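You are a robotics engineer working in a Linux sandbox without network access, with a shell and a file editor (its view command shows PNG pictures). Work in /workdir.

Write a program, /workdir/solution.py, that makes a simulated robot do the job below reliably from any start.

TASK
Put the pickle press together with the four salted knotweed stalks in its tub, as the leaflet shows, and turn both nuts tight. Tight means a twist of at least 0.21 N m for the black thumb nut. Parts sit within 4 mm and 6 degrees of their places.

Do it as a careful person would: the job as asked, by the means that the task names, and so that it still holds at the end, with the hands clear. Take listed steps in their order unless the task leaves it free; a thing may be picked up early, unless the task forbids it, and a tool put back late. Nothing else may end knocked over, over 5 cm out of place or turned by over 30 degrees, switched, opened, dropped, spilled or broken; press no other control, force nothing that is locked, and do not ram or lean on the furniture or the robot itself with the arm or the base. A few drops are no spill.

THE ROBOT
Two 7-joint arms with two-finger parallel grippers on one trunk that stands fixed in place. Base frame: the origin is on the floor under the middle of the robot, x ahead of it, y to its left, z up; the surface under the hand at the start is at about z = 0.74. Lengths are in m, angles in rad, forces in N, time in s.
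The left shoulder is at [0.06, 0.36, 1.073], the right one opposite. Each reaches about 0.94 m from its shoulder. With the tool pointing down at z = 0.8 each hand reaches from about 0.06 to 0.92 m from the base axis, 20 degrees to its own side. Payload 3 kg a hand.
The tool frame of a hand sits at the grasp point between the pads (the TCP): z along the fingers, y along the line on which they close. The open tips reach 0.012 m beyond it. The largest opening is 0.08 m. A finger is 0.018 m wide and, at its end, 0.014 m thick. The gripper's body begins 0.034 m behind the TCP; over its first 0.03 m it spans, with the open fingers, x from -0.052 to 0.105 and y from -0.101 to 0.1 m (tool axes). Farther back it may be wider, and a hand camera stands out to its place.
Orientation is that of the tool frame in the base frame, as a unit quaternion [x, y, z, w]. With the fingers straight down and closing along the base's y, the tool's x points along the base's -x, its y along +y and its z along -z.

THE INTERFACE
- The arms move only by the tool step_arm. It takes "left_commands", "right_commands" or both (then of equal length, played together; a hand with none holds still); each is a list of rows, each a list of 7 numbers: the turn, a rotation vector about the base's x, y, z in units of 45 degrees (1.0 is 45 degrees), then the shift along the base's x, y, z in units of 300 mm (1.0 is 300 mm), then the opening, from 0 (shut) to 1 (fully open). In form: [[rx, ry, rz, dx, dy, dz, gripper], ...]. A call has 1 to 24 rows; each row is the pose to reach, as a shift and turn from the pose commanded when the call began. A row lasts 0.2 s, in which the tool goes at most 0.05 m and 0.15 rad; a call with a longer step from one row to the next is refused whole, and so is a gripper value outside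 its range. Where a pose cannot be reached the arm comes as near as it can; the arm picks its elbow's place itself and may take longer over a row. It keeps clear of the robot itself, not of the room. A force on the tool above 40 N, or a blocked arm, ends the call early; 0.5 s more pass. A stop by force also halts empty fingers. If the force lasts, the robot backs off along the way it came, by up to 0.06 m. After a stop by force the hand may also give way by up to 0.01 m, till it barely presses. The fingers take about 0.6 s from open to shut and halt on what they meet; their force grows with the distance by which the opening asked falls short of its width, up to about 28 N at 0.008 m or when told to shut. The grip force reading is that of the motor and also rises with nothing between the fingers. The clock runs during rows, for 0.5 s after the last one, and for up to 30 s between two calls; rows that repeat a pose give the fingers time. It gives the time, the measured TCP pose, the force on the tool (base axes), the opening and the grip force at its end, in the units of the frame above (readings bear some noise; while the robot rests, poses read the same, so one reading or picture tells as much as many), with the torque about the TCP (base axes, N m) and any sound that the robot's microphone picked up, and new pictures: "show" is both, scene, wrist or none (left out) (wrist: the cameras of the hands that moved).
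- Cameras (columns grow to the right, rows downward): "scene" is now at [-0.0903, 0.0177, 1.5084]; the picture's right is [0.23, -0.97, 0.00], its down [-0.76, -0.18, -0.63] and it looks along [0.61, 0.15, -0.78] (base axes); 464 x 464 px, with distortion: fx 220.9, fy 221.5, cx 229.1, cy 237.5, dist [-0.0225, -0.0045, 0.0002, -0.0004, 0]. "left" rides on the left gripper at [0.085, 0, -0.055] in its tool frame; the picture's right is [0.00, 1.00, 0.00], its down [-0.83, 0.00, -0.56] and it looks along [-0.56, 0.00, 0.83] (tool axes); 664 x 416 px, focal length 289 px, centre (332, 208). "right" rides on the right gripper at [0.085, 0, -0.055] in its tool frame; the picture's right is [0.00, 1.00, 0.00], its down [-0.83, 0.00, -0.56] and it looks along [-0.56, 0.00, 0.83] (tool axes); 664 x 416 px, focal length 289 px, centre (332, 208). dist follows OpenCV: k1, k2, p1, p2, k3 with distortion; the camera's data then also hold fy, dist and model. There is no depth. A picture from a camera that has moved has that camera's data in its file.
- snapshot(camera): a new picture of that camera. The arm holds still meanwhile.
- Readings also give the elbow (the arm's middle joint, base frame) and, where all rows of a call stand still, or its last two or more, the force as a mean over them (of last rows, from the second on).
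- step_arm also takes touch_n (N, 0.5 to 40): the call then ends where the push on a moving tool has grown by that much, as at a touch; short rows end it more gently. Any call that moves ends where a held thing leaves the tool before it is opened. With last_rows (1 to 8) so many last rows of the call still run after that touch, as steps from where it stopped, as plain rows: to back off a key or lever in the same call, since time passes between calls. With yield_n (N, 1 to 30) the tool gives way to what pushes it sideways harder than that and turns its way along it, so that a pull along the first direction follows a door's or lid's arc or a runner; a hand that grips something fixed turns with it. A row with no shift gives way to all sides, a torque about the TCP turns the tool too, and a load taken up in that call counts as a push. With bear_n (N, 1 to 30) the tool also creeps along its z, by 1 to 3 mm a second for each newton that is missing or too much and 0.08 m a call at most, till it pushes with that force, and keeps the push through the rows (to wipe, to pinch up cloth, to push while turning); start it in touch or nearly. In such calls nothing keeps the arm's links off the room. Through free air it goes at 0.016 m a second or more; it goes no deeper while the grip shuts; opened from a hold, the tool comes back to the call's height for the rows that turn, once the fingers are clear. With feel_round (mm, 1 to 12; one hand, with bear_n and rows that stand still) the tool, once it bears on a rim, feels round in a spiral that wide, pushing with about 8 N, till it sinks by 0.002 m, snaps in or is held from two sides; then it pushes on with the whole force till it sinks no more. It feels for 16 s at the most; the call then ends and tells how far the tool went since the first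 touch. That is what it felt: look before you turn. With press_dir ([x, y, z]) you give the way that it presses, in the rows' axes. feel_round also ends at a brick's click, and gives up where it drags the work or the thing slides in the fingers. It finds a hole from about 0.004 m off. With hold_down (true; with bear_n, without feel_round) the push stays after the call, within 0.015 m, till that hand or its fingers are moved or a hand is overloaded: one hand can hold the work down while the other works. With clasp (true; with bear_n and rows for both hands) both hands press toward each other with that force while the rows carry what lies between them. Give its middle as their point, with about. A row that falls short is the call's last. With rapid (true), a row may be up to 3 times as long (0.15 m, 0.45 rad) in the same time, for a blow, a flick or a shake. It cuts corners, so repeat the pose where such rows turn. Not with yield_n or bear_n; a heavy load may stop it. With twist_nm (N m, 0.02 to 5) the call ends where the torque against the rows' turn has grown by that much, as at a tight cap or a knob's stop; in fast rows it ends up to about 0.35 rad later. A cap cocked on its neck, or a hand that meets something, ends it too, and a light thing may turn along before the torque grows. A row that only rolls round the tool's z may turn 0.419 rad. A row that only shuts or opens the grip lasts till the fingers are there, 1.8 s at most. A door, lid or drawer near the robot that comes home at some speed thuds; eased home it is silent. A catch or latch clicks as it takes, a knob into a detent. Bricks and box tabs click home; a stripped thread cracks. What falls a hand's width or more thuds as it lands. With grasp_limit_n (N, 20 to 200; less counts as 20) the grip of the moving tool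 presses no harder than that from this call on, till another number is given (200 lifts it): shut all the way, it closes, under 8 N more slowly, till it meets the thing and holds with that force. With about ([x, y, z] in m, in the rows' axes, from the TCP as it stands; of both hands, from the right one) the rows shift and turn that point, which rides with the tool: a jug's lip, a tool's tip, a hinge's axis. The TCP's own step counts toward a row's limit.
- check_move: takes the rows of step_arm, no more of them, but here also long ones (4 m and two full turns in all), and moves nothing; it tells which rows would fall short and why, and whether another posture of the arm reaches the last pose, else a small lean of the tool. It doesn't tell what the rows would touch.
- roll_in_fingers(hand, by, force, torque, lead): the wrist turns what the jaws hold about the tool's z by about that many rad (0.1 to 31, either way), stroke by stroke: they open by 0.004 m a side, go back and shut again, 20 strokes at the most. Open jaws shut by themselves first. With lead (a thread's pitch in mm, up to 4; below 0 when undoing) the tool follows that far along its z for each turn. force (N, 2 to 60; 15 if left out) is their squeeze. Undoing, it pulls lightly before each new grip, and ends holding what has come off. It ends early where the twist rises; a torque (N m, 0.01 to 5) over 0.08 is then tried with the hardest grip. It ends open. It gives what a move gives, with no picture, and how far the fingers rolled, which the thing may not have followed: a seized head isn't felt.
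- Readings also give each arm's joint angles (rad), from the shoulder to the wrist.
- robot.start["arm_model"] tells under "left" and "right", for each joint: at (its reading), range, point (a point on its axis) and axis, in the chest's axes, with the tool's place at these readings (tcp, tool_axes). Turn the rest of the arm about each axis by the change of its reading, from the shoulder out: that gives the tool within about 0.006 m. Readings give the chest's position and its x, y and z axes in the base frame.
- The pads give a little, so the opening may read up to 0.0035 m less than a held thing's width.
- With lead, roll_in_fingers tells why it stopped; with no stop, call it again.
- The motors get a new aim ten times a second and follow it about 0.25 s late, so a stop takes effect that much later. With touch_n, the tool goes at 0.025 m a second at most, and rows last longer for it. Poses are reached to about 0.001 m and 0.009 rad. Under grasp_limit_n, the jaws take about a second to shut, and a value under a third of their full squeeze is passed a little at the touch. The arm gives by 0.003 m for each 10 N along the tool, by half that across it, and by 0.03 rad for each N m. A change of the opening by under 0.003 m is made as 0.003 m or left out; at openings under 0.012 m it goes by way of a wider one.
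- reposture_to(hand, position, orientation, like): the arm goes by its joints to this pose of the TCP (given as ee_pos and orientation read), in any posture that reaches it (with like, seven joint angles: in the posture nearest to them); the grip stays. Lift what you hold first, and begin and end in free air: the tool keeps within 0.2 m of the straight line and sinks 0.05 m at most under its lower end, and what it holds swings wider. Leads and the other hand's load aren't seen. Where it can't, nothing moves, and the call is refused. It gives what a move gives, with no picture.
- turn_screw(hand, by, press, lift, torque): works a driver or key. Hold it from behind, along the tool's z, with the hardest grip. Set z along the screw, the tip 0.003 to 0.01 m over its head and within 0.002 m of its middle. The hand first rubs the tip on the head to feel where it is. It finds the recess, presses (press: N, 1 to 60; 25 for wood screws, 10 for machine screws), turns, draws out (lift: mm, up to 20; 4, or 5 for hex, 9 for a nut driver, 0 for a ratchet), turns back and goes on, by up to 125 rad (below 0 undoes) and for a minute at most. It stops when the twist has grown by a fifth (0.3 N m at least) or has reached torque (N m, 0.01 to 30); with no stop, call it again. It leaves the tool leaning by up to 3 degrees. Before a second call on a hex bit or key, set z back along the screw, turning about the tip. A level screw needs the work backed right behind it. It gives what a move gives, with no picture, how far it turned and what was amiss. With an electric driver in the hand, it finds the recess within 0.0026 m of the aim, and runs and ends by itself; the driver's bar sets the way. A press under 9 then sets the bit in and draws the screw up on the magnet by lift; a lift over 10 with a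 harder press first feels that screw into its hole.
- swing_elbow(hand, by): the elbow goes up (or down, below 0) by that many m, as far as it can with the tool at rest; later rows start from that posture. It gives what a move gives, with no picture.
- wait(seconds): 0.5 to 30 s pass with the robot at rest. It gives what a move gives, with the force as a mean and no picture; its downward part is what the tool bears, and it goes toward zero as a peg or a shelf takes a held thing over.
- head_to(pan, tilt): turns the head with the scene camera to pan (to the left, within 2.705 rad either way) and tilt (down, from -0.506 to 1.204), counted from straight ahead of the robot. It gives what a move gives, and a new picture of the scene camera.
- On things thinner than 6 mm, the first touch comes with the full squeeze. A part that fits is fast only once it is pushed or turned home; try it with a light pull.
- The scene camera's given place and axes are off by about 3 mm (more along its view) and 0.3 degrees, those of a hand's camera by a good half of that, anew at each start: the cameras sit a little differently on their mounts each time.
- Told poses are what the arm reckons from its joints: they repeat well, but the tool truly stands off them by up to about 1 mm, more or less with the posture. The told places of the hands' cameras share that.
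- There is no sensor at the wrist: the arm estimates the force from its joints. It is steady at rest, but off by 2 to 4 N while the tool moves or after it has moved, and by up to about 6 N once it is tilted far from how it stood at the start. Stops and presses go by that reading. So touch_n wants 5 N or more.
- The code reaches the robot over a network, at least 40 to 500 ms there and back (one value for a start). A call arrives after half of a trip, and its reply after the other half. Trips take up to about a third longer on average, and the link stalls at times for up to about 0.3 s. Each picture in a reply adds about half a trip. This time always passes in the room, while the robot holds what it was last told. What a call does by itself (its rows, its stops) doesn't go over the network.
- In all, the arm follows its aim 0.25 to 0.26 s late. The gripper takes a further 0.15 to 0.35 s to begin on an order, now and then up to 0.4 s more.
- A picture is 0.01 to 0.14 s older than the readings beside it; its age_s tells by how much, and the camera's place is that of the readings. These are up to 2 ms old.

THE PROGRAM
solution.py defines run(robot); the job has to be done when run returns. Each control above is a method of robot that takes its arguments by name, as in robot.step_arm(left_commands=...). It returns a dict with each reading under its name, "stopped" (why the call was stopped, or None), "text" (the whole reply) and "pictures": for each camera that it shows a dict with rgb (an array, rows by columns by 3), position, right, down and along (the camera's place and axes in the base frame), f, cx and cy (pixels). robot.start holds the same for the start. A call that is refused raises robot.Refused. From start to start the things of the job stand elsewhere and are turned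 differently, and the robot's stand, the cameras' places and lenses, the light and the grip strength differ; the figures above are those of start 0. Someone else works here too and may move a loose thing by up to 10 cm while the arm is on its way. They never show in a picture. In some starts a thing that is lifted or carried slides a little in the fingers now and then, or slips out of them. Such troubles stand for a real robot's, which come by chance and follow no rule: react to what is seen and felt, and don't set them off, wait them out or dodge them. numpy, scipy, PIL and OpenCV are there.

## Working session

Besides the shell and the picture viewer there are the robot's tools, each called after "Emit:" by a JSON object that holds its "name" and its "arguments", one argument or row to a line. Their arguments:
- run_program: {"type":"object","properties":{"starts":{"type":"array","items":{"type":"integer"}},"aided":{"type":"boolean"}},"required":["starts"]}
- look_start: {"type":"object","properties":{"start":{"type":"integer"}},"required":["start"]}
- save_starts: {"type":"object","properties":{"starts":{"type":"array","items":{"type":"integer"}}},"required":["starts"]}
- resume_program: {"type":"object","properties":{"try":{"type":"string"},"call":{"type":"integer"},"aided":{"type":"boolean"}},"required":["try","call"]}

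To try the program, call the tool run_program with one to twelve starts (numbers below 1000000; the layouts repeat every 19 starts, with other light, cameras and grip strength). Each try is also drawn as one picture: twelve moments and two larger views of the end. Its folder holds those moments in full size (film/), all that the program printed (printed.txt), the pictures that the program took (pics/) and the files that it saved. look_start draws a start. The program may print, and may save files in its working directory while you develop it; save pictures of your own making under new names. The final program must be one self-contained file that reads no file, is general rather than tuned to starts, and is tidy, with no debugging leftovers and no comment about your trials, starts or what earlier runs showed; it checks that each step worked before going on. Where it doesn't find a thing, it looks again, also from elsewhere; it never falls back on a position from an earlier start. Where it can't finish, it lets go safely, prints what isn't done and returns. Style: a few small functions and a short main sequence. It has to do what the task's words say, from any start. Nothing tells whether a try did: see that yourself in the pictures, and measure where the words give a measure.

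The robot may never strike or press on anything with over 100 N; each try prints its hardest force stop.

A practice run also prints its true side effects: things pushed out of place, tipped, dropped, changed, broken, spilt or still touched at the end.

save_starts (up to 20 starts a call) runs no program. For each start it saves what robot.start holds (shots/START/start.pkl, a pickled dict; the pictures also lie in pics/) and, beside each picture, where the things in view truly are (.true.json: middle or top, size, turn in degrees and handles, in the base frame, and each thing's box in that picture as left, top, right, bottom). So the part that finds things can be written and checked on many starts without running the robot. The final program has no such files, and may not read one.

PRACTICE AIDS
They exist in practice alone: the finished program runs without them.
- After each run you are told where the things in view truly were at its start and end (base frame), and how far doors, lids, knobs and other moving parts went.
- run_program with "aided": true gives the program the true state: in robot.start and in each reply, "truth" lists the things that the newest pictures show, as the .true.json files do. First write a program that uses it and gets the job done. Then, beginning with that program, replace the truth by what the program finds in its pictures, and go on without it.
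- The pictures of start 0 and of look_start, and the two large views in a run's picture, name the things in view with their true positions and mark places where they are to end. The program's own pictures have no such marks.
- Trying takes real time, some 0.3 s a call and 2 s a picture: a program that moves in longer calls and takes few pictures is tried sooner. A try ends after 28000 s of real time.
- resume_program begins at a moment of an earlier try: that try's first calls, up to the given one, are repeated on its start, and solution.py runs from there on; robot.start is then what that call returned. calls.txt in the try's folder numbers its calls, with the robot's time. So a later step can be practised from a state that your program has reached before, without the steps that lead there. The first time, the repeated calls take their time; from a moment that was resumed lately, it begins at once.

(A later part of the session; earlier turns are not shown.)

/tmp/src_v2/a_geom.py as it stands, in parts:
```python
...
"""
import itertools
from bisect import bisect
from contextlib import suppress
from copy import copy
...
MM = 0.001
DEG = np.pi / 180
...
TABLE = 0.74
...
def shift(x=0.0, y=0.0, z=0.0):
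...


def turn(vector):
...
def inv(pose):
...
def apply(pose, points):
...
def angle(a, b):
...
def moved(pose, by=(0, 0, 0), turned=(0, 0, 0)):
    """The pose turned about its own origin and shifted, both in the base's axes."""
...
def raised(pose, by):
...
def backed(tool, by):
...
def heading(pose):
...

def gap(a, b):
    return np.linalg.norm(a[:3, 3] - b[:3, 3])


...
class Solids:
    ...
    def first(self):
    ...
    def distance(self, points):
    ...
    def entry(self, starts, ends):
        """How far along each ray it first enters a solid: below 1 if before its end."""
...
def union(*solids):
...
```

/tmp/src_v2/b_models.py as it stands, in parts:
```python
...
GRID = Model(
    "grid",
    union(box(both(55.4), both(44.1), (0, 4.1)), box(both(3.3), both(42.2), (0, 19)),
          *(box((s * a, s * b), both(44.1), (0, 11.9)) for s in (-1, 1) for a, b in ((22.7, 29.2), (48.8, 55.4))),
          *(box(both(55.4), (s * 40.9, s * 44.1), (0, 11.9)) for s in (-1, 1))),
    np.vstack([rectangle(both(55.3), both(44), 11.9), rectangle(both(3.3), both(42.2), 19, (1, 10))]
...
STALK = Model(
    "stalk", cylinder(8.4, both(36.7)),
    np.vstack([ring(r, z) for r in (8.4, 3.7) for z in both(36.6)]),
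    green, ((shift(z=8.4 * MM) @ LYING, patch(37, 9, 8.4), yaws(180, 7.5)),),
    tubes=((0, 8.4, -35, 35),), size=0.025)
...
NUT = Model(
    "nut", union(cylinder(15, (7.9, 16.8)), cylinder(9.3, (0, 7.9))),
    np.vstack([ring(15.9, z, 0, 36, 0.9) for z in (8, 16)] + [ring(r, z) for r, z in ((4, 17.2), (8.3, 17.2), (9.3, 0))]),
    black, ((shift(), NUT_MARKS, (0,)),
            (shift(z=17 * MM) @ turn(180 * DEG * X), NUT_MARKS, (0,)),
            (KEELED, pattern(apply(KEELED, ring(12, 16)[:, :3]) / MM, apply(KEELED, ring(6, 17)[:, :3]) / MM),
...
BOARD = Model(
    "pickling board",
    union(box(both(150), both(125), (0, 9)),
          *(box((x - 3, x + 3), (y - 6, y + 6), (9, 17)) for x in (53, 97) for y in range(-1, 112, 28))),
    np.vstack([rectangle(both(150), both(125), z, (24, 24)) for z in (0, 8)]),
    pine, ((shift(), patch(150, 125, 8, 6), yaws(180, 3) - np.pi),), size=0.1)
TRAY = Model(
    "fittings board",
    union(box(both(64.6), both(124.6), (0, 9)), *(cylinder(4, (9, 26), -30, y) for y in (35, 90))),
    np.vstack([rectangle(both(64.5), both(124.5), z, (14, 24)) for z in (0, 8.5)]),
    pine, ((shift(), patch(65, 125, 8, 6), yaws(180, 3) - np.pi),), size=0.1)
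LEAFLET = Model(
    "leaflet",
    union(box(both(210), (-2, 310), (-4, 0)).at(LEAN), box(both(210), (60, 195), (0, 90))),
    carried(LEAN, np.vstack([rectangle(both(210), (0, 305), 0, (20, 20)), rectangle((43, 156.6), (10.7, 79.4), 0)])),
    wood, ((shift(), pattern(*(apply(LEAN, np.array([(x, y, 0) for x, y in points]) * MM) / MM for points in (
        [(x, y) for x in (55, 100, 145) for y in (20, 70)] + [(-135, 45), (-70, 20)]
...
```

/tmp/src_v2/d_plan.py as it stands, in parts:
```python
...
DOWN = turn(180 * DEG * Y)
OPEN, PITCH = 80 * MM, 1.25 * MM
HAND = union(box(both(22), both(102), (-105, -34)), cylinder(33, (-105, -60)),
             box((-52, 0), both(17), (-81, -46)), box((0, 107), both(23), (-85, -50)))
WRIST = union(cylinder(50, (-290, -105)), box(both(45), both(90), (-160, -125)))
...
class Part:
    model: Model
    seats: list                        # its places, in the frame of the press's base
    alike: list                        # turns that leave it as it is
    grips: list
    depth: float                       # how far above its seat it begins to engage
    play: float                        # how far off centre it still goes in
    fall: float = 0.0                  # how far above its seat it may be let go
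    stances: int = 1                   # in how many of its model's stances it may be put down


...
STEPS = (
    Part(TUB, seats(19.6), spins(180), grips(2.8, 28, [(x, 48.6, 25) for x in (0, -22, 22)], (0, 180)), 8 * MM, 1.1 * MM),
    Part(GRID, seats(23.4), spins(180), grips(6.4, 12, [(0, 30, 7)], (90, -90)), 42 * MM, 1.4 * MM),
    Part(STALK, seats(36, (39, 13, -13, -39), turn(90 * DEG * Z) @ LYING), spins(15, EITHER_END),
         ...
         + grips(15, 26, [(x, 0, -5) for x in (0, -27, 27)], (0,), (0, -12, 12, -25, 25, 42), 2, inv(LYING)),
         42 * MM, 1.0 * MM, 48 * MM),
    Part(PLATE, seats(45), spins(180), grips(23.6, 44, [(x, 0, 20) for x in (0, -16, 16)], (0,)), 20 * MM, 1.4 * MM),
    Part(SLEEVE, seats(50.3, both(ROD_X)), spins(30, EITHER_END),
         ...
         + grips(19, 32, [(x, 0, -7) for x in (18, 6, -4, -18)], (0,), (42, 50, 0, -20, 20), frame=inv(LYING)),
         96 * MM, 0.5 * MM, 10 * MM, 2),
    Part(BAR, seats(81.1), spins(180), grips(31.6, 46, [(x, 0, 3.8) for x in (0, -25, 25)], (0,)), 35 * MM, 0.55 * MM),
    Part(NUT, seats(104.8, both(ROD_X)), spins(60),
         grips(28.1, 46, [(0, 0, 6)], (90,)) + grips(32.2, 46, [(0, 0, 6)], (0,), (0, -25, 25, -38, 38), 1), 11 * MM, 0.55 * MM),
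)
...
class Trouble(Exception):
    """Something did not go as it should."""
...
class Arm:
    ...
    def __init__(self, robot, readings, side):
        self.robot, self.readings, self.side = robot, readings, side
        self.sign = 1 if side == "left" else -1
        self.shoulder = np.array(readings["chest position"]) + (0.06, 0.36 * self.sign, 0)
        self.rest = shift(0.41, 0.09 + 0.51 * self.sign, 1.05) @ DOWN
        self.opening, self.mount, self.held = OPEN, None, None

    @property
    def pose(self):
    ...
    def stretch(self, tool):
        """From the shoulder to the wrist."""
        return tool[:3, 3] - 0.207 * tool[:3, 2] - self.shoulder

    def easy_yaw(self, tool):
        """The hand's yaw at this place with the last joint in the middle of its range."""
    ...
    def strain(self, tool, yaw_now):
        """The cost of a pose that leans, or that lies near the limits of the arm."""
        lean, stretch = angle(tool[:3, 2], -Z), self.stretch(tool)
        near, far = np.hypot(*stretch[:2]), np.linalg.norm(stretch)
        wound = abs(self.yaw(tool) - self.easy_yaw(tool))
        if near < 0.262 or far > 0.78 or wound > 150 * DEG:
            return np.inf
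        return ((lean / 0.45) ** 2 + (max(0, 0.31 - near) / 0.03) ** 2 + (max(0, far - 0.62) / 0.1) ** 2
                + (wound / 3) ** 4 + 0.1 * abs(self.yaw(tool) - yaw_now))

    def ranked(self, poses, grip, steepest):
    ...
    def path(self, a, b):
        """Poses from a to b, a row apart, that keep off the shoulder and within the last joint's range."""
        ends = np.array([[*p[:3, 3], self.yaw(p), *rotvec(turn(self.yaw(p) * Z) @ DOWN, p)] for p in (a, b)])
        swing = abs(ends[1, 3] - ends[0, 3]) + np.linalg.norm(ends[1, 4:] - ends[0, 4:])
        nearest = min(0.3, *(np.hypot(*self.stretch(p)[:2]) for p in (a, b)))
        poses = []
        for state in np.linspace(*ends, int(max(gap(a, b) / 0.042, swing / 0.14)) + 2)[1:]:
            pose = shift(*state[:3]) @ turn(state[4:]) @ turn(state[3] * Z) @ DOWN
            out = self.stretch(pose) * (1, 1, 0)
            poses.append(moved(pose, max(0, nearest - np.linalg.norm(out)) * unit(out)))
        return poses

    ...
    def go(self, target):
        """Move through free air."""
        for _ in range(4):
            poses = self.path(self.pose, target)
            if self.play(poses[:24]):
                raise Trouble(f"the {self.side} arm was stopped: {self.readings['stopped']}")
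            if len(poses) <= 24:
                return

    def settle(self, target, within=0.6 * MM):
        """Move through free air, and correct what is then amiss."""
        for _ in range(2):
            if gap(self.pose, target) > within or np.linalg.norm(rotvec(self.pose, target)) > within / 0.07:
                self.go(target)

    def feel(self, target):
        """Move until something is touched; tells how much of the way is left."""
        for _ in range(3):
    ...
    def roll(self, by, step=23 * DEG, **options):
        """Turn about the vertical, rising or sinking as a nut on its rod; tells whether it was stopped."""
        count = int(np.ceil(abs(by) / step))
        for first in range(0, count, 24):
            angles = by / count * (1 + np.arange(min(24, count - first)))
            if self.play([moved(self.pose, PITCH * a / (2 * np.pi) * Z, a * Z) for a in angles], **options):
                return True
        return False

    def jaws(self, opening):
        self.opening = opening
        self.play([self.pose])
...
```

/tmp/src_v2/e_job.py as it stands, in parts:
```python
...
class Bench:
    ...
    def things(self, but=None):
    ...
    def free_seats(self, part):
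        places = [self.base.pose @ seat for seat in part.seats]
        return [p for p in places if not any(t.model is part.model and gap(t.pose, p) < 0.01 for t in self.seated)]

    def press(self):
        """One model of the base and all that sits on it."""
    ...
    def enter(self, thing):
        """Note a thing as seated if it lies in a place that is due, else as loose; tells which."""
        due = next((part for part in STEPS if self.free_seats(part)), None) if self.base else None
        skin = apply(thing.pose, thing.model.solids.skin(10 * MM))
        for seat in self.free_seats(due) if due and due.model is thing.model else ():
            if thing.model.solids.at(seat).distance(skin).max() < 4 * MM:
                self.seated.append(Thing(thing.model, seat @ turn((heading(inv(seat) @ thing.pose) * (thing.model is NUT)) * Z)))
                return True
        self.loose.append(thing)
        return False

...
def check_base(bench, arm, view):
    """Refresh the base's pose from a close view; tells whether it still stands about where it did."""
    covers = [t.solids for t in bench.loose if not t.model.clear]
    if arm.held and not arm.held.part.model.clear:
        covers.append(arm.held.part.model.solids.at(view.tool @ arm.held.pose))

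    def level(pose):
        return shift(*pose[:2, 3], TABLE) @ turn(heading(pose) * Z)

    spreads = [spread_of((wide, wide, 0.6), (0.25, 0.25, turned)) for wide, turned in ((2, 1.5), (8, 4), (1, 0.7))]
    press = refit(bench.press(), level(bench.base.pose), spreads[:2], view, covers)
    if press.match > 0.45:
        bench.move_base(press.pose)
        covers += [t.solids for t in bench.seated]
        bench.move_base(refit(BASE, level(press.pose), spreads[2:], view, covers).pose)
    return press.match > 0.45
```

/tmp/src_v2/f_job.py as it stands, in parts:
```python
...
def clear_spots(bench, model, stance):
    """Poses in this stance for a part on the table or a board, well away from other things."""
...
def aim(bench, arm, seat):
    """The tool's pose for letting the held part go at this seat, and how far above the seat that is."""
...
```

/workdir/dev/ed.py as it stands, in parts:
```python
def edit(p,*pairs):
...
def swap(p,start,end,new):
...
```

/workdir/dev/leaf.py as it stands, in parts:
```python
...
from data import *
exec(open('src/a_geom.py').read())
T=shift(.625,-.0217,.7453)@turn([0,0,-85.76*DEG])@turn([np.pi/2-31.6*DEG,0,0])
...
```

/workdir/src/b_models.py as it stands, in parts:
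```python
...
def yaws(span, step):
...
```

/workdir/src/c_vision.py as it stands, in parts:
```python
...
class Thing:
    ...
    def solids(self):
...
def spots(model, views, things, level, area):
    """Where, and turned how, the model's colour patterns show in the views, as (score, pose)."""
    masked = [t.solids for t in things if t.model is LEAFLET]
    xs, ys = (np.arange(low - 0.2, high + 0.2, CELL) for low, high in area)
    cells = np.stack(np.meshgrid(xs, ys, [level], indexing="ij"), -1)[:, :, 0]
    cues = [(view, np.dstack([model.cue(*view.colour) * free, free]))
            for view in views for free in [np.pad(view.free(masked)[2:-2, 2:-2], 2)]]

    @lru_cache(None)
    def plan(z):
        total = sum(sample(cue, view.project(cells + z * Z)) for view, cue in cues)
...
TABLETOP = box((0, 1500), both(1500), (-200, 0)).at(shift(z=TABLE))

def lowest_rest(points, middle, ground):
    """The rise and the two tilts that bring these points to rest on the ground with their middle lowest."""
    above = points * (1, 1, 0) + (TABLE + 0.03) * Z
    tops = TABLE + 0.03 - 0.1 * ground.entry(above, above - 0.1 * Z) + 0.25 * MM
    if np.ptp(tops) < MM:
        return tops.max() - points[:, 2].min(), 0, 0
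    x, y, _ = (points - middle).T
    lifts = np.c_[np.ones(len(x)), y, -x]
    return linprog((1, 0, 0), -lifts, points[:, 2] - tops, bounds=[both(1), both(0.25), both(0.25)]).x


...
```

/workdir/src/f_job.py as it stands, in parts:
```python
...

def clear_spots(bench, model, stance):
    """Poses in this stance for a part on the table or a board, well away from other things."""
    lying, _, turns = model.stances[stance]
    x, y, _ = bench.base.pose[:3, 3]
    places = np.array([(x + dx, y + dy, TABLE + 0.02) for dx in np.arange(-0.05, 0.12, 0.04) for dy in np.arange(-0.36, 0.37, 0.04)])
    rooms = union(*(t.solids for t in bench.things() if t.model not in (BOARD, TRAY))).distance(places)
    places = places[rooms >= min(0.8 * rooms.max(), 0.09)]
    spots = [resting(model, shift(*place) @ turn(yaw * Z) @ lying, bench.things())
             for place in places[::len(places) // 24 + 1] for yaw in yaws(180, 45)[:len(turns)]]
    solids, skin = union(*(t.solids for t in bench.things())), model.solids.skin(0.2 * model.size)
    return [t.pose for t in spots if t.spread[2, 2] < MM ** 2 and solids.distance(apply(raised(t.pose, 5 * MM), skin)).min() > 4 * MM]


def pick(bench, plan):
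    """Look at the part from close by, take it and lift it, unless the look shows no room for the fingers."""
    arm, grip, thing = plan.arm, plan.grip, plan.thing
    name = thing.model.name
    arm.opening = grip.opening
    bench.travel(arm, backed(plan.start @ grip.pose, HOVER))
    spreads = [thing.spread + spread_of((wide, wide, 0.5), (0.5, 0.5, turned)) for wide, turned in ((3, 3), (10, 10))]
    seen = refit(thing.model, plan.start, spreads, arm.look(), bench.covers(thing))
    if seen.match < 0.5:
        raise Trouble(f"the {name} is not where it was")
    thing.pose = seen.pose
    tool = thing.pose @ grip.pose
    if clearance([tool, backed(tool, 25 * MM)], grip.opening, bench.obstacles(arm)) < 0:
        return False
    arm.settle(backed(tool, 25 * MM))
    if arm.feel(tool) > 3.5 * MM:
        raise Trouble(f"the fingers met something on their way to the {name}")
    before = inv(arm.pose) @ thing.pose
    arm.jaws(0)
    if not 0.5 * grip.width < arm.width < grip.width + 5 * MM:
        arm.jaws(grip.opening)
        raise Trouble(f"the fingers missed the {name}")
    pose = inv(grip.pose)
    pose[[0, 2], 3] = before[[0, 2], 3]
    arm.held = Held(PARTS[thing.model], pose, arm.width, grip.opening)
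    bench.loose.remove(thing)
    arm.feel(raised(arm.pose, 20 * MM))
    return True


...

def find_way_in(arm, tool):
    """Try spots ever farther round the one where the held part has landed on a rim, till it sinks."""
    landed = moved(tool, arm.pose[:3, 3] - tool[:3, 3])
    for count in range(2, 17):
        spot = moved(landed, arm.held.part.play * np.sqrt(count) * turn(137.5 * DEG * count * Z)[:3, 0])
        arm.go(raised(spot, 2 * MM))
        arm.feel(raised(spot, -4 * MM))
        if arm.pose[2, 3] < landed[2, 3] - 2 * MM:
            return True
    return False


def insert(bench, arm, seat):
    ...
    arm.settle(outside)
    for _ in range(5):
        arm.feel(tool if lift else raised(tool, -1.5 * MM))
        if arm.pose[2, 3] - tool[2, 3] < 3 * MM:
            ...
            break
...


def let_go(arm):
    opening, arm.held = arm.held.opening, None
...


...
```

```bash
cd /workdir && cat dev/hook.py dev/t_det.py dev/t_plan.py dev/build.py dev/lg.sh dev/ed.py dev/replay.py dev/moves.py; ls runs shots | head -120
```

```text
# ---- DEV HOOKS
import pickle, traceback, time as _time
class _S: n=0; k=-1; t=0; truth=None; pic=None; recs=[]; log=None; rd={}
def _log(*a):
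    if _S.log is None: _S.log=open('log.txt','w',buffering=1)
    print(f'[{_S.n} {_S.t:.0f}s]',*a,file=_S.log)
class _Proxy:
    def __init__(s,r): s._r=r; s.start=r.start; s.Refused=r.Refused
    def __getattr__(s,k):
        def f(**kw):
            _S.n+=1; r=getattr(s._r,k)(**kw); _S.t=r.get('t',_S.t)
            if r.get('truth'): _S.truth=r['truth']
            if k=='snapshot': _S.k+=1; _S.pic=f"{_S.n:03d}_{kw['camera']}"
            if k=='check_move' and 'fall short' in r['text']: _log('  check:',r['text'][:230])
            if k=='step_arm':
                h='left' if 'left_commands' in kw else 'right'
                ex={a:b for a,b in r.items() if not a.startswith(('left','right','chest','head','pic','stopped')) and a not in('t','text','stopped','truth')}
                if r['stopped'] or 'twist_nm' in kw or any('allow' not in e for e in ex): _log('  step',{a:b for a,b in kw.items() if 'commands' not in a},(r['stopped'] or '')[:90],{a:b for a,b in ex.items() if 'allow' not in a and 'stopped' not in a} or '','T',r[h+'_wrist_torque'][2],'F',r[h+'_wrist_force'],'w',r[h+'_gripper_width'],'q7',r[h+'_joint angles'][6],'z',r[h+'_ee_pos'][2])
            return r
        return f
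_NAME={'press base':'base','pickle tub':'tub','drain grid':'grid','pressing plate':'plate','salted knotweed stalk':'stalk','press bar':'bar','bamboo sleeve':'sleeve','black thumb nut':'nut'}
_CZ=dict(base=58,plate=17.6,bar=7.9,grid=9.5,tub=22.5,stalk=0,sleeve=0,nut=8.5)
def _err(model,pose):
    T=[t for t in _S.truth or [] if _NAME.get(t['name'])==model.name]
    if not T: return ''
    c=apply(pose,_CZ[model.name]*MM*Z); t=min(T,key=lambda t:np.linalg.norm(c-t['centre']))
    return f"err{((c-t['centre'])*1e3).round(1)} yaw{t['yaw']:.0f}"
def _d(a,b): return f"d{((b[:3,3]-a[:3,3])*1e3).round(1)} r{(rotvec(a,b)/DEG).round(1)}"
def _wrap(name,after=None,before=None,owner=None):
    f=getattr(owner,name) if owner else globals()[name]
    def g(*a,**k):
        s=before(*a,**k) if before else None
        r=f(*a,**k)
        if after: after(r,s,*a,**k)
        return r
    if owner: setattr(owner,name,g)
    else: globals()[name]=g
np.set_printoptions(suppress=True,linewidth=200)
def _refit_after(r,s,model,pose,spreads,view,others):
    _S.recs.append(dict(n=_S.n,k=_S.k,pic=_S.pic,model=model.name,pose=pose,spreads=spreads,others=[(o.pose,o.half,o.round) for o in others],mount=inv(view.tool)@view.pose,width=_S.width,out=r.pose,match=r.match,truth=_S.truth))
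    _log(f" refit {model.name if model in COUNTS else 'press'}{'' if others else ' held'} m"+'/'.join(f'{m:.2f}' for m in _S.ms),_d(pose,r.pose),_err(model,r.pose))
_S.ms=[]
_wrap('best_fit',lambda r,s,*a:_S.ms.append(r.match))
_wrap('refit',_refit_after,lambda *a:_S.ms.clear())
_wrap('look',before=lambda arm:setattr(_S,'width',arm.width),owner=Arm)
_wrap('pick',lambda r,s,b,p:_log(' picked',r,p.arm.width),lambda b,p:_log(f"PICK {p.thing.model.name} {p.arm.side} at {p.start[:3,3].round(3)} g{[i for q in STEPS for i,g in enumerate(q.grips) if g is p.grip]} cost {p.cost:.1f} lean {angle((p.start@p.grip.pose)[:3,2],-Z)/DEG:.0f},{angle((p.goal@p.grip.pose)[:3,2],-Z)/DEG:.0f}"))
_wrap('insert',lambda r,s,b,arm,seat:_log(' insert',r,_d(b.base.pose@seat,arm.pose@arm.held.pose)))
_wrap('find_way_in',lambda r,s,arm,tool:_log(' wayin',r,'calls',_S.n-s[0],'from',s[1],'to',_d(tool,arm.pose)),lambda arm,tool:(_S.n,_d(tool,arm.pose)))
_wrap('identify',lambda r,s,b,p:_log('identify',r,' '.join(f'{t.model.name[:3]}{t.match:.2f}' for t in b.loose),'seated',len(b.seated),'|',' '.join(t.model.name+_err(t.model,t.pose) for t in b.things() if t.model.name in _CZ and _err(t.model,t.pose) and np.abs(eval(','.join(_err(t.model,t.pose).split(']')[0][4:].split()))).max()>3)))
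_wrap('set_down',before=lambda b,arm,goal,*a:_log('SET DOWN',goal[:3,3].round(3)))
_wrap('tighten',before=lambda b,n:_log('TIGHTEN'))
_wrap('check_nut',lambda r,s,b,arm,nut:_log(f' nut height {r*1e3:.2f} count {over_bar(b,nut.pose)*1e3:.2f}'))
_wrap('roll',lambda r,s,arm,by,*a,**k:_log(f' rolled {(arm.yaw(arm.pose)-s)/DEG:.0f} of {by/DEG:.0f}') if k and by else None,lambda arm,*a,**k:arm.yaw(arm.pose),owner=Arm)
_wrap('__init__',before=lambda s,m:_log('TROUBLE',m),owner=Trouble)
_run=run
def run(robot):
    try: _run(_Proxy(robot))
    except Exception: _log(traceback.format_exc()); print('CRASH',traceback.format_exc()[-300:])
    finally: _log('END'); pickle.dump(_S.recs,open('recs.pkl','wb'))
import sys,time,pickle; sys.path[:0]=['dev','.']
from data import *; from build import source
exec(source('c'))
M=dict(leaflet=LEAFLET,board=BOARD,tray=TRAY,base=BASE,plate=PLATE,bar=BAR,grid=GRID,tub=TUB,stalk=STALK,nut=NUT,sleeve=SLEEVE)
CZ=dict(leaflet=(0,96.5,133),board=(0,0,9),tray=(0,0,13),base=(0,0,58),plate=(0,0,18),bar=(0,0,8),grid=(0,0,9.5),tub=(0,0,22.5),stalk=(0,0,0),sleeve=(0,0,0),nut=(0,0,8.5))
E=[]; ST={k:[] for k in M}
for i in (map(int,sys.argv[1:]) if len(sys.argv)>1 else range(19)):
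    P={h:[pic(f'{rundir(i)}/pics/{n}_{h}.png') for n in('000','001','002')] for h in('left','right')}
    t0=time.time(); mounts={h:calibrate(P[h]) for h in P}; E+=[(inv(MOUNT)@m)[:3,3]*1e3 for m in mounts.values()]
    views=[View(p,.08,mounts[h]) for h in P for p in P[h]]
    tr=truth(i); things=[]; o=[]
    for k,m in M.items():
        T=[t for t in tr if t['kind']==k]; n=len(T)
        F=detect(m,views,things,n); things+=F[:n]
        for f in F[:n]:
            c=apply(f.pose,np.array(CZ[k])*MM); j=int(np.argmin([np.linalg.norm(c-t['centre']) for t in T])); t=T[j]; e=(c-t['centre'])*1e3
            ax=f.pose[:3,2] if k=='stalk' else f.pose[:3,0]; dy=wrap(np.arctan2(ax[1],ax[0])/DEG-t['yaw'],60 if k=='nut' else 180)*(k!='sleeve')
            if k=='nut': dy=wrap(dy-30,60)
            tilt=angle(f.pose[:3,2],Z)/DEG; tilt=abs(90-tilt) if k=='stalk' else tilt
            ST[k].append([*e,dy,f.match,0,0])
            if np.linalg.norm(e)>3 or abs(dy)>3 or (k!='stalk' and abs(tilt-t['tilt'])>3): o.append(f"{k} e{e.round(0)} yaw{dy:.0f} tilt{tilt:.0f}/{t['tilt']} m{f.match:.2f}")
        if len(F)<n: o.append(k+' MISS')
    print(i,f'{time.time()-t0:.1f}s',' | '.join(o))
    pickle.dump(([(t.model.name,t.pose,t.spread) for t in things],mounts),open(f'dev/world{i}.pkl','wb'))
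print(np.mean(E,0))
for k,s in ST.items():
    s=np.array(s); print(k,'med',np.median(s[:,:4],0).round(1),'mad',np.median(np.abs(s[:,:4]-np.median(s[:,:4],0)),0).round(1),'match',np.percentile(s[:,4],[0,50,100]).round(2),'merit',np.percentile(s[:,5],[0,10,50]).round(2),'false',np.percentile(s[:,6],[50,90,100]).round(2))
import sys,time,pickle; sys.path[:0]=['dev','.']
from data import *; from build import source
exec(source('f'))
MM_={m.name:m for m in COUNTS}
class Fake: pass
def bench_of(i):
    r=Fake(); r.start=pickle.load(open(f'shots/{i}/start.pkl','rb')); b=Bench(r)
    for n,p,s in pickle.load(open(f'dev/world{i}.pkl','rb'))[0]:
        t=Thing(MM_[n],p,s)
        if n=='base': b.base=t
        else: b.loose.append(t)
    return b
def desc(pl):
    part=PARTS[pl.thing.model]; a,b=pl.start@pl.grip.pose,pl.goal@pl.grip.pose
    return f"{part.model.name[:3]}{pl.arm.side[0].upper()}g{part.grips.index(pl.grip)}:{pl.cost:.1f}"+(f"({angle(a[:3,2],-Z)/DEG:.0f},{angle(b[:3,2],-Z)/DEG:.0f})" if max(angle(a[:3,2],-Z),angle(b[:3,2],-Z))>3*DEG else '')
O=[]
def choose(b,*a):
    pl=next(plans(b,*a),None)
    if pl:
        for a in b.arms: a.readings[a.side+'_ee_pos']=(a.rest if a is not pl.arm else raised(pl.goal,.1))[:3,3]
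    return pl
def pick(b,pl): b.loose.remove(pl.thing); O.append(desc(pl)); pl.arm.held=pl.thing.model; return True
def place(b,arm,seat): b.seated.append(Thing(arm.held,b.base.pose@seat)); arm.held=None
def set_down(b,arm,goal): b.loose.append(Thing(arm.held,goal)); arm.held=None; O[-1]='VIA-'+O[-1]
def dry(b):
    O.clear()
    for t in shut_in(b): O.append('SHUT-'+t.model.name); move_aside(b,t)
    for part in STEPS:
        try:
            while b.free_seats(part): fit_one(b,part)
        except Trouble: O.append(part.model.name+' NONE')
    return ' '.join(O)
if __name__=='__main__':
  for i in (map(int,sys.argv[1:]) if len(sys.argv)>1 else range(19)):
    b=bench_of(i); t0=time.time(); o=dry(b)
    print(i,f'{time.time()-t0:.0f}s',o,flush=True)
import glob,sys
def source(upto='z'): return ''.join(open(f).read() for f in sorted(glob.glob('/workdir/src/*.py')) if f.split('/')[-1][0]<=upto)
if __name__=='__main__':
    s=source(); print(len(s.split('\n')),'lines')
    if 'final' not in sys.argv: s+=open('/workdir/dev/hook.py').read()
    for f in sys.argv[1:]:
        if f.endswith('.py'): s+=open(f).read()
    compile(s,'s','exec'); open('/workdir/solution.py','w').write(s)
#!/bin/bash
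# lg.sh rundir [pattern] [width]
grep -E "${2:-.}" $1/log.txt | cut -c1-${3:-170}
def edit(p,*pairs):
    p='/workdir/src/'+p; s=open(p).read()
    for a,b in pairs:
        assert s.count(a)==1,(p,s.count(a),a[:60]); s=s.replace(a,b)
    open(p,'w').write(s)
def swap(p,start,end,new):
    p='/workdir/src/'+p; s=open(p).read(); a=s.index(start); b=s.index(end,a) if end else len(s); open(p,'w').write(s[:a]+new+s[b:])
import sys,pickle,glob; sys.path[:0]=['dev','.']
from data import *; from build import source; import draw
exec(source('f'))
MOD={m.name:m for m in COUNTS}
CZ=dict(base=58,plate=17.6,bar=7.9,grid=9.5,tub=22.5,stalk=0,sleeve=0,nut=8.5)
def recs(run):
    out=pickle.load(open(f'runs/{run}/recs.pkl','rb'))
    L=[l.split() for l in open(f'runs/{run}/calls.txt')]; sn=[int(l[0]) for l in L if l[-1]=='snapshot']
    fs=[f.split('/')[-1][:-4] for f in sorted(glob.glob(f'runs/{run}/pics/*.png'),key=lambda f:int(f.split('/')[-1].split('_')[0])) if '/000_' not in f]
    for r in out: r['run']=run; r['pic']=fs[r['k']] if 'k' in r else fs[sn.index(r['n'])]
    return out
@lru_cache(30)
def _pic(run,name): return pic(f"runs/{run}/pics/{name}.png")
def view_of(r): return View(_pic(r['run'],r['pic']),r['width'],r['mount'])
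def others(r): return [Solids(*o) for o in r['others']]
def terr(r,pose):
    T=[t for t in r['truth'] or [] if NAME.get(t['name'])==r['model']]
    if not T: return np.full(3,np.nan)
    c=apply(pose,CZ[r['model']]*MM*Z); t=min(T,key=lambda t:np.linalg.norm(c-t['centre'])); return (c-t['centre'])*1e3
def show(rs,cols=4,size=380,f='/workdir/v/s0.png',key='out',**k):
    ims=[]
    for r in rs:
        im=draw.overlay(globals(),view_of(r),Thing(MOD[r['model']],r[key],None,r['match']),others(r),size=size,**k); cv2.putText(im,f"{r['run'][-7:]} {r['n']}",(3,30),0,.45,(255,255,0),1); ims.append(im)
    draw.sheet(ims,cols,f)
import sys,pickle,glob,numpy as np
# things on the table whose true place changed although not picked
for d in sys.argv[1:]:
    R=pickle.load(open(d+'/recs.pkl','rb')); seen=[]; out=[]
    picks=[(int(l.split()[0][1:]),np.array(l.split(' at [')[1].split(']')[0].split(),float)) for l in open(d+'/log.txt') if 'PICK' in l]
    first=None
    for r in R:
        for t in r['truth'] or []:
            c=np.array(t['centre'])
            if c[2]>0.7805 and 'base' not in t['name'] and 'leaflet' not in t['name'] or 'base' in t['name']: continue
            base=[np.array(q['centre']) for q in r['truth'] if q['name']=='press base']
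            if base and np.linalg.norm(c[:2]-base[0][:2])<0.05: continue
            if not any(n==t['name'] and np.linalg.norm(c-p)<0.004 for n,p in seen):
                k=sum(n==t['name'] for n,p in seen); seen.append((t['name'],c))
                if k>={'salted knotweed stalk':4,'bamboo sleeve':2,'black thumb nut':2}.get(t['name'],1): out.append(f"{r['n']}:{t['name'].split()[-1]}{c.round(3)}")
    print(d[5:],' '.join(out)[:300])
runs:
002_start0
003_start0
004_start0
005_start0
006_start0
007_start0
007_start1
007_start10
007_start11
007_start2
007_start3
007_start4
007_start5
007_start6
007_start7
007_start8
007_start9
008_start12
008_start13
008_start14
008_start15
008_start16
008_start17
008_start18
009_start0
009_start1
010_start0
011_start10
011_start11
011_start2
011_start7
012_start19
012_start20
012_start22
012_start23
012_start24
012_start25
012_start27
012_start28
012_start31
012_start32
012_start33
012_start34
013_start33

shots:
0
1
10
11
12
13
14
15
16
17
18
2
3
4
5
6
7
8
9
```

```bash
cd /workdir && cp -r src /tmp/src_v3a && cat > /tmp/e1.py <<'EOF'
exec(open('dev/ed.py').read())
edit('a_geom.py',
 ('''def gap(a, b):''','''def upright(pose, z):
    """The pose set level at this height."""
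    return shift(*pose[:2, 3], z) @ turn(heading(pose) * Z)


def gap(a, b):'''))
edit('c_vision.py',
 ("masked = [t.solids for t in things if t.model is LEAFLET]","masked = [t.solids for t in things if t.model in (LEAFLET, model)]"),
 ('''def lowest_rest(points, middle, ground):
    """The rise and the two tilts that bring these points to rest on the ground with their middle lowest."""
    above = points * (1, 1, 0) + (TABLE + 0.03) * Z
    tops = TABLE + 0.03 - 0.1 * ground.entry(above, above - 0.1 * Z) + 0.25 * MM
''','''def heights(points, ground):
    """How high the ground is under each of these points."""
    above = points * (1, 1, 0) + (TABLE + 0.03) * Z
    return TABLE + 0.03 - 0.1 * ground.entry(above, above - 0.1 * Z) + 0.25 * MM


def lowest_rest(points, middle, ground):
    """The rise and the two tilts that bring these points to rest on the ground with their middle lowest."""
    tops = heights(points, ground)
'''))
edit('d_plan.py',
 ('''    depth: float                       # how far above its seat it begins to engage
    play: float                        # how far off centre it still goes in
''','''    depth: float                       # how far above its seat it begins to engage
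    rim: tuple = ()                    # the half sizes (mm) of the rim that it goes into
'''),
 ("(0, 180)), 8 * MM, 1.1 * MM),","(0, 180)),\n         7.8 * MM, (61.3, 51.2)),"),
 ("(90, -90)), 42 * MM, 1.4 * MM),","(90, -90)), 41.4 * MM, (57, 47)),"),
 ("42 * MM, 1.0 * MM, 48 * MM),","42 * MM, fall=48 * MM),"),
 ("(0,)), 20 * MM, 1.4 * MM),","(0,)),\n         19.8 * MM, (57, 47)),"),
 ("96 * MM, 0.5 * MM, 10 * MM, 2),","96 * MM, fall=10 * MM, stances=2),"),
 ("35 * MM, 0.55 * MM),","35 * MM),"),
 (" 1), 11 * MM, 0.55 * MM),"," 1), 11 * MM),"),
 ('''        self.opening, self.mount, self.held = OPEN, None, None
''','''        self.opening, self.mount, self.held = OPEN, None, None
        self.shunned = []              # poses at which a grip has failed
'''),
 ('''        """From the shoulder to the wrist."""
        return tool[:3, 3] - 0.207 * tool[:3, 2] - self.shoulder
''','''        """From the shoulder to the middle of the wrist."""
        axis = tool[:3, 2]
        flange = tool[:3, 3] - 0.207 * axis - self.shoulder
        out = flange * (1, 1, 0)
        out -= (out @ axis) * axis
        return flange - 0.088 * out / np.sqrt(out @ out)
'''),
 ('''        lean, stretch = angle(tool[:3, 2], -Z), self.stretch(tool)
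        near, far = np.hypot(*stretch[:2]), np.linalg.norm(stretch)
        wound = abs(self.yaw(tool) - self.easy_yaw(tool))
        if near < 0.262 or far > 0.78 or wound > 150 * DEG:
            return np.inf
        return ((lean / 0.45) ** 2 + (max(0, 0.31 - near) / 0.03) ** 2 + (max(0, far - 0.62) / 0.1) ** 2
                + (wound / 3) ** 4 + 0.1 * abs(self.yaw(tool) - yaw_now))
''','''        x, y, z = self.stretch(tool)
        near, far, yaw = math.hypot(x, y), math.hypot(x, y, z), self.yaw(tool)
        wound = abs(yaw - self.easy_yaw(tool))
        if near < 0.212 or far > 0.69 or wound > 150 * DEG:
            return np.inf
        forearm = math.atan2(near, z) + math.acos((FOREARM ** 2 + far ** 2 - UPPER_ARM ** 2) / (2 * FOREARM * far))
        bend = 2.93 - forearm - math.atan2((tool[0, 2] * x + tool[1, 2] * y) / near, -tool[2, 2])
        if bend < -0.5:
            return np.inf
        limits = (0.235 - near) / 0.02, (far - 0.53) / 0.1, (-0.3 - bend) / 0.15
        failed = sum(gap(tool, other) < 12 * MM and np.abs(tool - other).max() < 0.15 for other in self.shunned)
        return ((math.acos(min(1, -tool[2, 2])) / 0.45) ** 2 + sum(max(0, limit) ** 2 for limit in limits)
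                + (wound / 3) ** 4 + 0.1 * abs(yaw - yaw_now) + 1.5 * failed)
'''),
 ("nearest = min(0.3, ","nearest = min(0.225, "),
 ("OPEN, PITCH = 80 * MM, 1.25 * MM\n","OPEN, PITCH = 80 * MM, 1.25 * MM\nUPPER_ARM, FOREARM = 0.3266, 0.3928\n"),
 ('''> within / 0.07:
                self.go(target)
''','''> within / 0.07:
                self.go(target)
        if gap(self.pose, target) > 5 * MM:
            raise Trouble(f"the {self.side} arm does not get where it should")
'''))
edit('a_geom.py',("import itertools\n","import itertools\nimport math\n"))
edit('e_job.py',
 ('''        places = [self.base.pose @ seat for seat in part.seats]
''','''        lanes = [upright(t.pose, self.base.pose[2, 3]) for t in self.seated if t.model is GRID and part.model is STALK]
        places = [(lanes or [self.base.pose])[0] @ seat for seat in part.seats]
'''),
 ('''                self.seated.append(Thing(thing.model, seat @ turn((heading(inv(seat) @ thing.pose) * (thing.model is NUT)) * Z)))
''','''                as_seen = {GRID: upright(thing.pose, seat[2, 3]), NUT: shift(*seat[:3, 3]) @ turn(heading(thing.pose) * Z)}
                self.seated.append(Thing(thing.model, as_seen.get(thing.model, seat)))
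'''),
 ('''
    def level(pose):
        return shift(*pose[:2, 3], TABLE) @ turn(heading(pose) * Z)

''',''),
 ("level(bench.base.pose)","upright(bench.base.pose, TABLE)"),
 ("level(press.pose)","upright(press.pose, TABLE)"))
swap('f_job.py','def clear_spots','def pick','''def clear_spots(bench, model, stance):
    """Poses in this stance for a part on the table or a board, well away from other things."""
    lying, _, turns = model.stances[stance]
    boards = [t for t in bench.loose if t.model in (BOARD, TRAY)]
    ground = union(TABLETOP, *(t.solids.first() for t in boards))
    pegs, others = (union(*(t.solids for t in bench.things() if t not in skip)) for skip in ([], boards))
    skin, found = model.solids.skin(0.3 * model.size), []
    for x, y, yaw in itertools.product(np.arange(-0.05, 0.2, 0.04), np.arange(-0.4, 0.41, 0.04), yaws(180, 45)[:len(turns)]):
        pose = shift(*bench.base.pose[:2, 3] + (x, y)) @ turn(yaw * Z) @ lying
        under = heights(apply(pose, skin * (1 + 6 * MM / model.size)), ground)
        pose = raised(pose, under.max())
        if np.ptp(under) < MM and pegs.distance(apply(raised(pose, 8 * MM), skin)).min() > 7 * MM:
            found.append((0.1 * np.hypot(x, y) - min(others.distance(apply(pose, skin)).min(), 0.07), pose))
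    return [pose for _, pose in sorted(found, key=lambda spot: spot[0])[:30 + 30 * (len(turns) > 1)]]


''')
edit('f_job.py',
 ('''        return False
    arm.settle(backed(tool, 25 * MM))
''','''        return False
    arm.shunned.append(tool)
    arm.settle(backed(tool, 25 * MM))
'''),
 ('''    bench.loose.remove(thing)
    arm.feel(raised''','''    arm.shunned.pop()
    bench.loose.remove(thing)
    arm.feel(raised'''),
 ("    for _ in range(4):\n        if not line_up","    for _ in range(5):\n        if not line_up"))
swap('f_job.py','def find_way_in','def let_go','''def lead_in(arm, tool):
    """Lead a flat part into its rim: one corner first, up against both walls, then level and back to the middle."""
    part = arm.held.part
    corner = part.model.solids.half[0] * (1, 1, 0)
    play, inward = np.r_[part.rim, 0] * MM - corner, -(X + Y) * MM
    tilt, level = turn(4 * MM * (Y / corner[0] - X / corner[1])), np.eye(4)

    def station(aside, height, lean):
        lifted = shift(*(corner + aside + (part.depth + height * MM) * Z)) @ lean @ shift(*-corner)
        return tool @ arm.held.pose @ lifted @ inv(arm.held.pose)

    arm.settle(station(4 * inward, 4, tilt))
    if arm.feel(station(4 * inward, -5.5, tilt)) > 2.5 * MM:
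        return False
    arm.go(station(play - 1.2 * inward, -5.5, tilt))
    arm.feel(station(play - 1.2 * inward, -5.5, level))
    arm.feel(station(-1.2 * inward, -6, level))
    return arm.feel(station(-1.2 * inward, -1.5 - part.depth / MM, level)) < 4.5 * MM


def find_way_in(arm, tool):
    """Try spots ever farther round the one where the held part has landed on a rod, till it sinks."""
    landed = moved(tool, arm.pose[:3, 3] - tool[:3, 3])
    for count in range(2, 13):
        spot = moved(landed, 0.52 * MM * np.sqrt(count) * turn(137.5 * DEG * count * Z)[:3, 0])
        arm.go(raised(spot, 2 * MM))
        arm.feel(raised(spot, -4 * MM))
        if arm.pose[2, 3] < landed[2, 3] - 2 * MM:
            return True
    return False


def lower(arm, tool, lift):
    """Lower the held part straight, with a search wherever it catches."""
    arm.settle(raised(tool, max(arm.held.part.depth - lift, 0) + 4 * MM))
    for _ in range(5):
        arm.feel(tool if lift else raised(tool, -1.5 * MM))
        if arm.pose[2, 3] - tool[2, 3] < 3 * MM:
            return True
        if not find_way_in(arm, tool):
            break
        tool = moved(tool, (arm.pose - tool)[:3, 3] * (1, 1, 0))
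    return False


def insert(bench, arm, seat):
    """Bring the held part down to its seat, or lift it out again; tells whether it got there."""
    tool, lift = aim(bench, arm, seat)
    if lead_in(arm, tool) if arm.held.part.rim else lower(arm, tool, lift):
        return True
    arm.feel(raised(arm.pose, tool[2, 3] + max(arm.held.part.depth - lift, 0) + 10 * MM - arm.pose[2, 3]))
    return False


''')
EOF
python3 /tmp/e1.py && python3 dev/build.py && (python3 dev/t_det.py 2>&1 | cut -c1-220)
```

```text
1528 lines
0 6.9s 
1 6.2s 
2 5.9s nut e[0. 0. 1.] yaw16 tilt50/51 m0.78
3 6.1s leaflet e[ 1. -2.  3.] yaw-0 tilt1/0 m0.84
4 5.9s board e[-1.  3. -0.] yaw0 tilt0/0 m0.82
5 6.0s board e[-1. -5. -0.] yaw-0 tilt0/0 m0.87
6 6.7s 
7 6.3s 
8 6.8s leaflet e[ 3. -1.  1.] yaw-1 tilt1/0 m0.81
9 6.6s board e[-1.  3. -0.] yaw0 tilt0/0 m0.68
10 6.5s leaflet e[-0. -1.  3.] yaw-0 tilt2/0 m0.76
11 7.2s 
12 6.1s leaflet e[-0. -1.  3.] yaw0 tilt2/0 m0.83
13 6.1s 
14 7.3s leaflet e[ 2. -1.  1.] yaw-1 tilt1/0 m0.83
15 6.5s 
16 6.6s leaflet e[ 3. -2.  1.] yaw0 tilt1/0 m0.74
17 6.6s 
18 7.2s 
[0.24816819 0.11302568 0.27264207]
leaflet med [ 1.1 -0.8  2.  -0.1] mad [0.9 0.5 0.6 0.2] match [0.7  0.77 0.84] merit [0. 0. 0.] false [0. 0. 0.]
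board med [-0.6  0.5 -0.   0. ] mad [0.6 0.9 0.  0.1] match [0.68 0.77 0.96] merit [0. 0. 0.] false [0. 0. 0.]
tray med [-0.2 -0.4 -0.   0.1] mad [0.6 0.4 0.1 0.2] match [0.77 0.92 0.97] merit [0. 0. 0.] false [0. 0. 0.]
base med [ 0.  -0.4 -0.  -0. ] mad [0.4 0.5 0.1 0.2] match [0.63 0.74 0.78] merit [0. 0. 0.] false [0. 0. 0.]
plate med [-0.4 -0.1 -0.  -0. ] mad [0.4 0.6 0.3 0.2] match [0.72 0.85 0.96] merit [0. 0. 0.] false [0. 0. 0.]
bar med [-0.2  0.   0.1  0. ] mad [0.5 0.3 0.1 0.2] match [0.67 0.87 0.91] merit [0. 0. 0.] false [0. 0. 0.]
grid med [-0.2 -0.3  0.5  0.2] mad [0.4 0.4 0.1 0.3] match [0.82 0.94 0.97] merit [0. 0. 0.] false [0. 0. 0.]
tub med [-0.6 -0.3  0.7  0.1] mad [0.7 0.3 0.4 0.2] match [0.73 0.82 0.88] merit [0. 0. 0.] false [0. 0. 0.]
stalk med [ 0.1  0.  -0.1 -0.1] mad [0.4 0.5 0.2 0.2] match [0.69 0.82 0.94] merit [0. 0. 0.] false [0. 0. 0.]
nut med [-0.1 -0.   0.5  0.2] mad [0.5 0.4 0.1 0.9] match [0.67 0.87 0.91] merit [0. 0. 0.] false [0. 0. 0.]
sleeve med [-0.1 -0.1 -0.8  0. ] mad [0.6 0.3 0.1 0. ] match [0.65 0.86 0.9 ] merit [0. 0. 0.] false [0. 0. 0.]
```

```bash
cd /workdir && dev/lg.sh runs/012_start27 'TIGHT|rolled|height|step' 200 | awk -F'[][ ]' '$2>560 && $2<640' | head -40; sed -n 590,606p runs/012_start27/calls.txt
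```

```text
[564 647s]   step {'twist_nm': 0.3}   T -0.07 F [0.8, -2.4, 1.6] w 0.0278 q7 1.524 z 0.8622
[564 647s]  rolled -240 of -240
[568 656s]   step {'twist_nm': 0.3}   T -0.19 F [1.4, -0.5, -0.5] w 0.0278 q7 1.527 z 0.8623
[568 656s]  rolled -240 of -240
[573 664s]   step {'twist_nm': 0.3}   T -0.11 F [-0.6, 1.7, 0.5] w 0.0278 q7 1.522 z 0.8603
[573 664s]  rolled -240 of -240
[578 673s]   step {'twist_nm': 0.3}   T -0.09 F [2.1, -0.7, 1.5] w 0.028 q7 1.536 z 0.8586
[578 673s]  rolled -240 of -240
[582 683s]   step {'twist_nm': 0.3}   T -0.16 F [-0.8, 2.4, 2.0] w 0.0278 q7 1.52 z 0.8591
[582 683s]  rolled -240 of -240
[587 692s]   step {'twist_nm': 0.3}   T -0.21 F [0.5, 0.8, 1.1] w 0.0278 q7 1.529 z 0.8579
[587 692s]  rolled -240 of -240
[591 700s]   step {'twist_nm': 0.3}   T -0.09 F [0.5, 0.1, 0.9] w 0.0278 q7 1.52 z 0.8574
[591 700s]  rolled -240 of -240
[596 710s]   step {'twist_nm': 0.3}   T -0.1 F [0.9, 1.7, 0.3] w 0.0278 q7 1.531 z 0.8564
[596 710s]  rolled -240 of -240
[600 719s]   step {'twist_nm': 0.3}   T -0.29 F [-0.2, 1.3, 0.5] w 0.0278 q7 0.278 z 0.8564
[600 719s]  rolled -164 of -163
[601 721s]   step {'twist_nm': 0.2} stopped in row 5 (right hand): the torque grew by the amount asked; the commanded pose is   T -0.03 F [0.3, -0.4, -0.1] w 0.0278 q7 0.564 z 0.8563
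[601 721s]  rolled -18 of -77
[606 732s]   step {'twist_nm': 0.35}   T 0.04 F [0.9, 0.2, 1.3] w 0.0278 q7 -1.843 z 0.855
[606 732s]  rolled -30 of -30
[610 739s]   step {'twist_nm': 0.2} stopped in row 12 (right hand): the torque grew by the amount asked; the commanded pose is  T -0.4 F [1.4, 0.5, 2.3] w 0.0278 q7 -2.007 z 0.8554
[610 739s]  rolled -50 of -240
[614 750s]   step {'twist_nm': 0.35}   T 0.05 F [-1.1, 0.1, -0.4] w 0.028 q7 -2.471 z 0.8549
[614 750s]  rolled -30 of -30
[618 754s]   step {'twist_nm': 0.2} stopped in row 2 (right hand): the torque grew by the amount asked; the commanded pose is   T -0.47 F [1.2, 1.1, 0.3] w 0.0278 q7 -2.464 z 0.855
[618 754s]  rolled -1 of -240
[622 758s]   step {'twist_nm': 0.35} stopped in row 3 (right hand): the torque grew by the amount asked; the commanded pose is   T -0.45 F [0.6, -0.6, 1.1] w 0.028 q7 -2.442 z 0.855
[622 758s]  rolled -1 of -30
[639 780s] TIGHTEN
590 697.6 s step_arm
591 700.5 s step_arm
592 701.7 s step_arm
593 704.5 s step_arm
594 705.3 s step_arm
595 707.2 s step_arm
596 710.1 s step_arm
597 711.3 s step_arm
598 714.1 s step_arm
599 716.0 s step_arm
600 719.1 s step_arm
601 721.1 s step_arm
602 722.3 s step_arm
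603 724.8 s step_arm
604 725.7 s step_arm
605 727.4 s step_arm
606 732.0 s step_arm
```

```bash
cd /workdir && dev/lg.sh runs/012_start27 'TIGHT|height|twist_nm.: 0.(2|35)|rolled.*of -(30|[0-9][0-9])$|refit base|TROUBLE' 230 | awk -F'[][ ]' '$2>545' | sed 's/the torque grew by the amount asked; the commanded pose is//' | head -60; cat /tmp/x.py 2>/dev/null | head -40
```

```text
[547 624s]  refit base m0.91 d[-0.1  0.3 -0. ] r[ 0.   0.  -0.2] err[ 0.3  0.4 -0. ] yaw-87
[549 625s]  refit base m0.91 d[-0.1  0.3 -0.1] r[ 0.1  0.  -0.1] err[ 0.   0.6 -0.1] yaw-87
[556 632s]  refit base m0.96 d[-0.1  0.4  0. ] r[ 0.   0.  -0.1] err[0.1 0.7 0. ] yaw-87
[556 632s] TIGHTEN
[558 636s]  refit base m0.91 d[-0.1 -0.1  0.1] r[ 0.   0.  -0.1] err[-0.2  0.4  0.1] yaw-87
[558 636s]  nut height 7.54 count 7.55
[601 721s]   step {'twist_nm': 0.2} stopped in row 5 (right hand):    T -0.03 F [0.3, -0.4, -0.1] w 0.0278 q7 0.564 z 0.8563
[601 721s]  rolled -18 of -77
[606 732s]   step {'twist_nm': 0.35}   T 0.04 F [0.9, 0.2, 1.3] w 0.0278 q7 -1.843 z 0.855
[606 732s]  rolled -30 of -30
[610 739s]   step {'twist_nm': 0.2} stopped in row 12 (right hand):   T -0.4 F [1.4, 0.5, 2.3] w 0.0278 q7 -2.007 z 0.8554
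[614 750s]   step {'twist_nm': 0.35}   T 0.05 F [-1.1, 0.1, -0.4] w 0.028 q7 -2.471 z 0.8549
[614 750s]  rolled -30 of -30
[618 754s]   step {'twist_nm': 0.2} stopped in row 2 (right hand):    T -0.47 F [1.2, 1.1, 0.3] w 0.0278 q7 -2.464 z 0.855
[622 758s]   step {'twist_nm': 0.35} stopped in row 3 (right hand):    T -0.45 F [0.6, -0.6, 1.1] w 0.028 q7 -2.442 z 0.855
[622 758s]  rolled -1 of -30
[625 761s] TROUBLE the press is not where it was
[639 780s] TIGHTEN
[645 794s]  refit base m0.86 d[-0.2  0.   0.1] r[ 0.   0.1 -0. ] err[0.6 0.3 0.1] yaw-107
[645 794s]  nut height 0.25 count -0.14
[651 801s]   step {'twist_nm': 0.2} stopped in row 2 (right hand):    T -0.06 F [1.0, 0.2, 1.0] w 0.0278 q7 -2.494 z 0.8557
[655 805s]   step {'twist_nm': 0.35} stopped in row 3 (right hand):    T -0.32 F [2.3, 3.0, 0.6] w 0.0278 q7 -2.478 z 0.8559
[655 805s]  rolled -1 of -30
[658 808s]  refit base m0.80 d[-0. -0. -0.] r[ 0.   0.1 -0. ] err[ 0.6 -0.1 -0. ] yaw-107
[658 808s]  nut height 0.04 count -0.14
[658 808s] TIGHTEN
[663 820s]  refit base m0.91 d[-0.1  0.2  0. ] r[ 0.   0.  -0.2] err[ 1.3 -0.8  0. ] yaw-107
[663 820s]  nut height 7.73 count 7.55
[706 907s]   step {'twist_nm': 0.2}   T 0.18 F [-0.3, 1.0, 2.4] w 0.0278 q7 -2.238 z 0.8562
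[706 907s]  rolled -77 of -77
[711 914s]   step {'twist_nm': 0.2} stopped in row 4 (left hand):  n  T -0.24 F [3.5, -3.3, 2.9] w 0.0278 q7 1.426 z 0.8552
[715 920s]   step {'twist_nm': 0.35} stopped in row 6 (left hand):  n  T 0.09 F [-0.1, 2.5, 3.4] w 0.0278 q7 1.332 z 0.8553
[715 920s]  rolled -7 of -30
[718 922s]  refit base m0.86 d[-0.2  0.2  0. ] r[ 0.  -0.1 -0.3] err[ 1.6 -0.3  0. ] yaw-108
[718 922s]  nut height 0.20 count -0.03
[718 922s] TIGHTEN
[723 935s]  refit base m0.79 d[-0.2  0.  -0. ] r[0. 0. 0.] err[ 0.5  0.3 -0. ] yaw-108
[723 935s]  nut height 0.18 count -0.14
[728 942s]   step {'twist_nm': 0.35} stopped in row 2 (right hand):    T -0.36 F [-0.5, 0.7, 3.2] w 0.0278 q7 -2.45 z 0.8552
[728 942s]  rolled -1 of -30
[731 944s]  refit base m0.83 d[0. 0. 0.] r[0.  0.1 0. ] err[-0.2  0.2  0. ] yaw-108
[731 944s]  nut height 0.18 count -0.14
```

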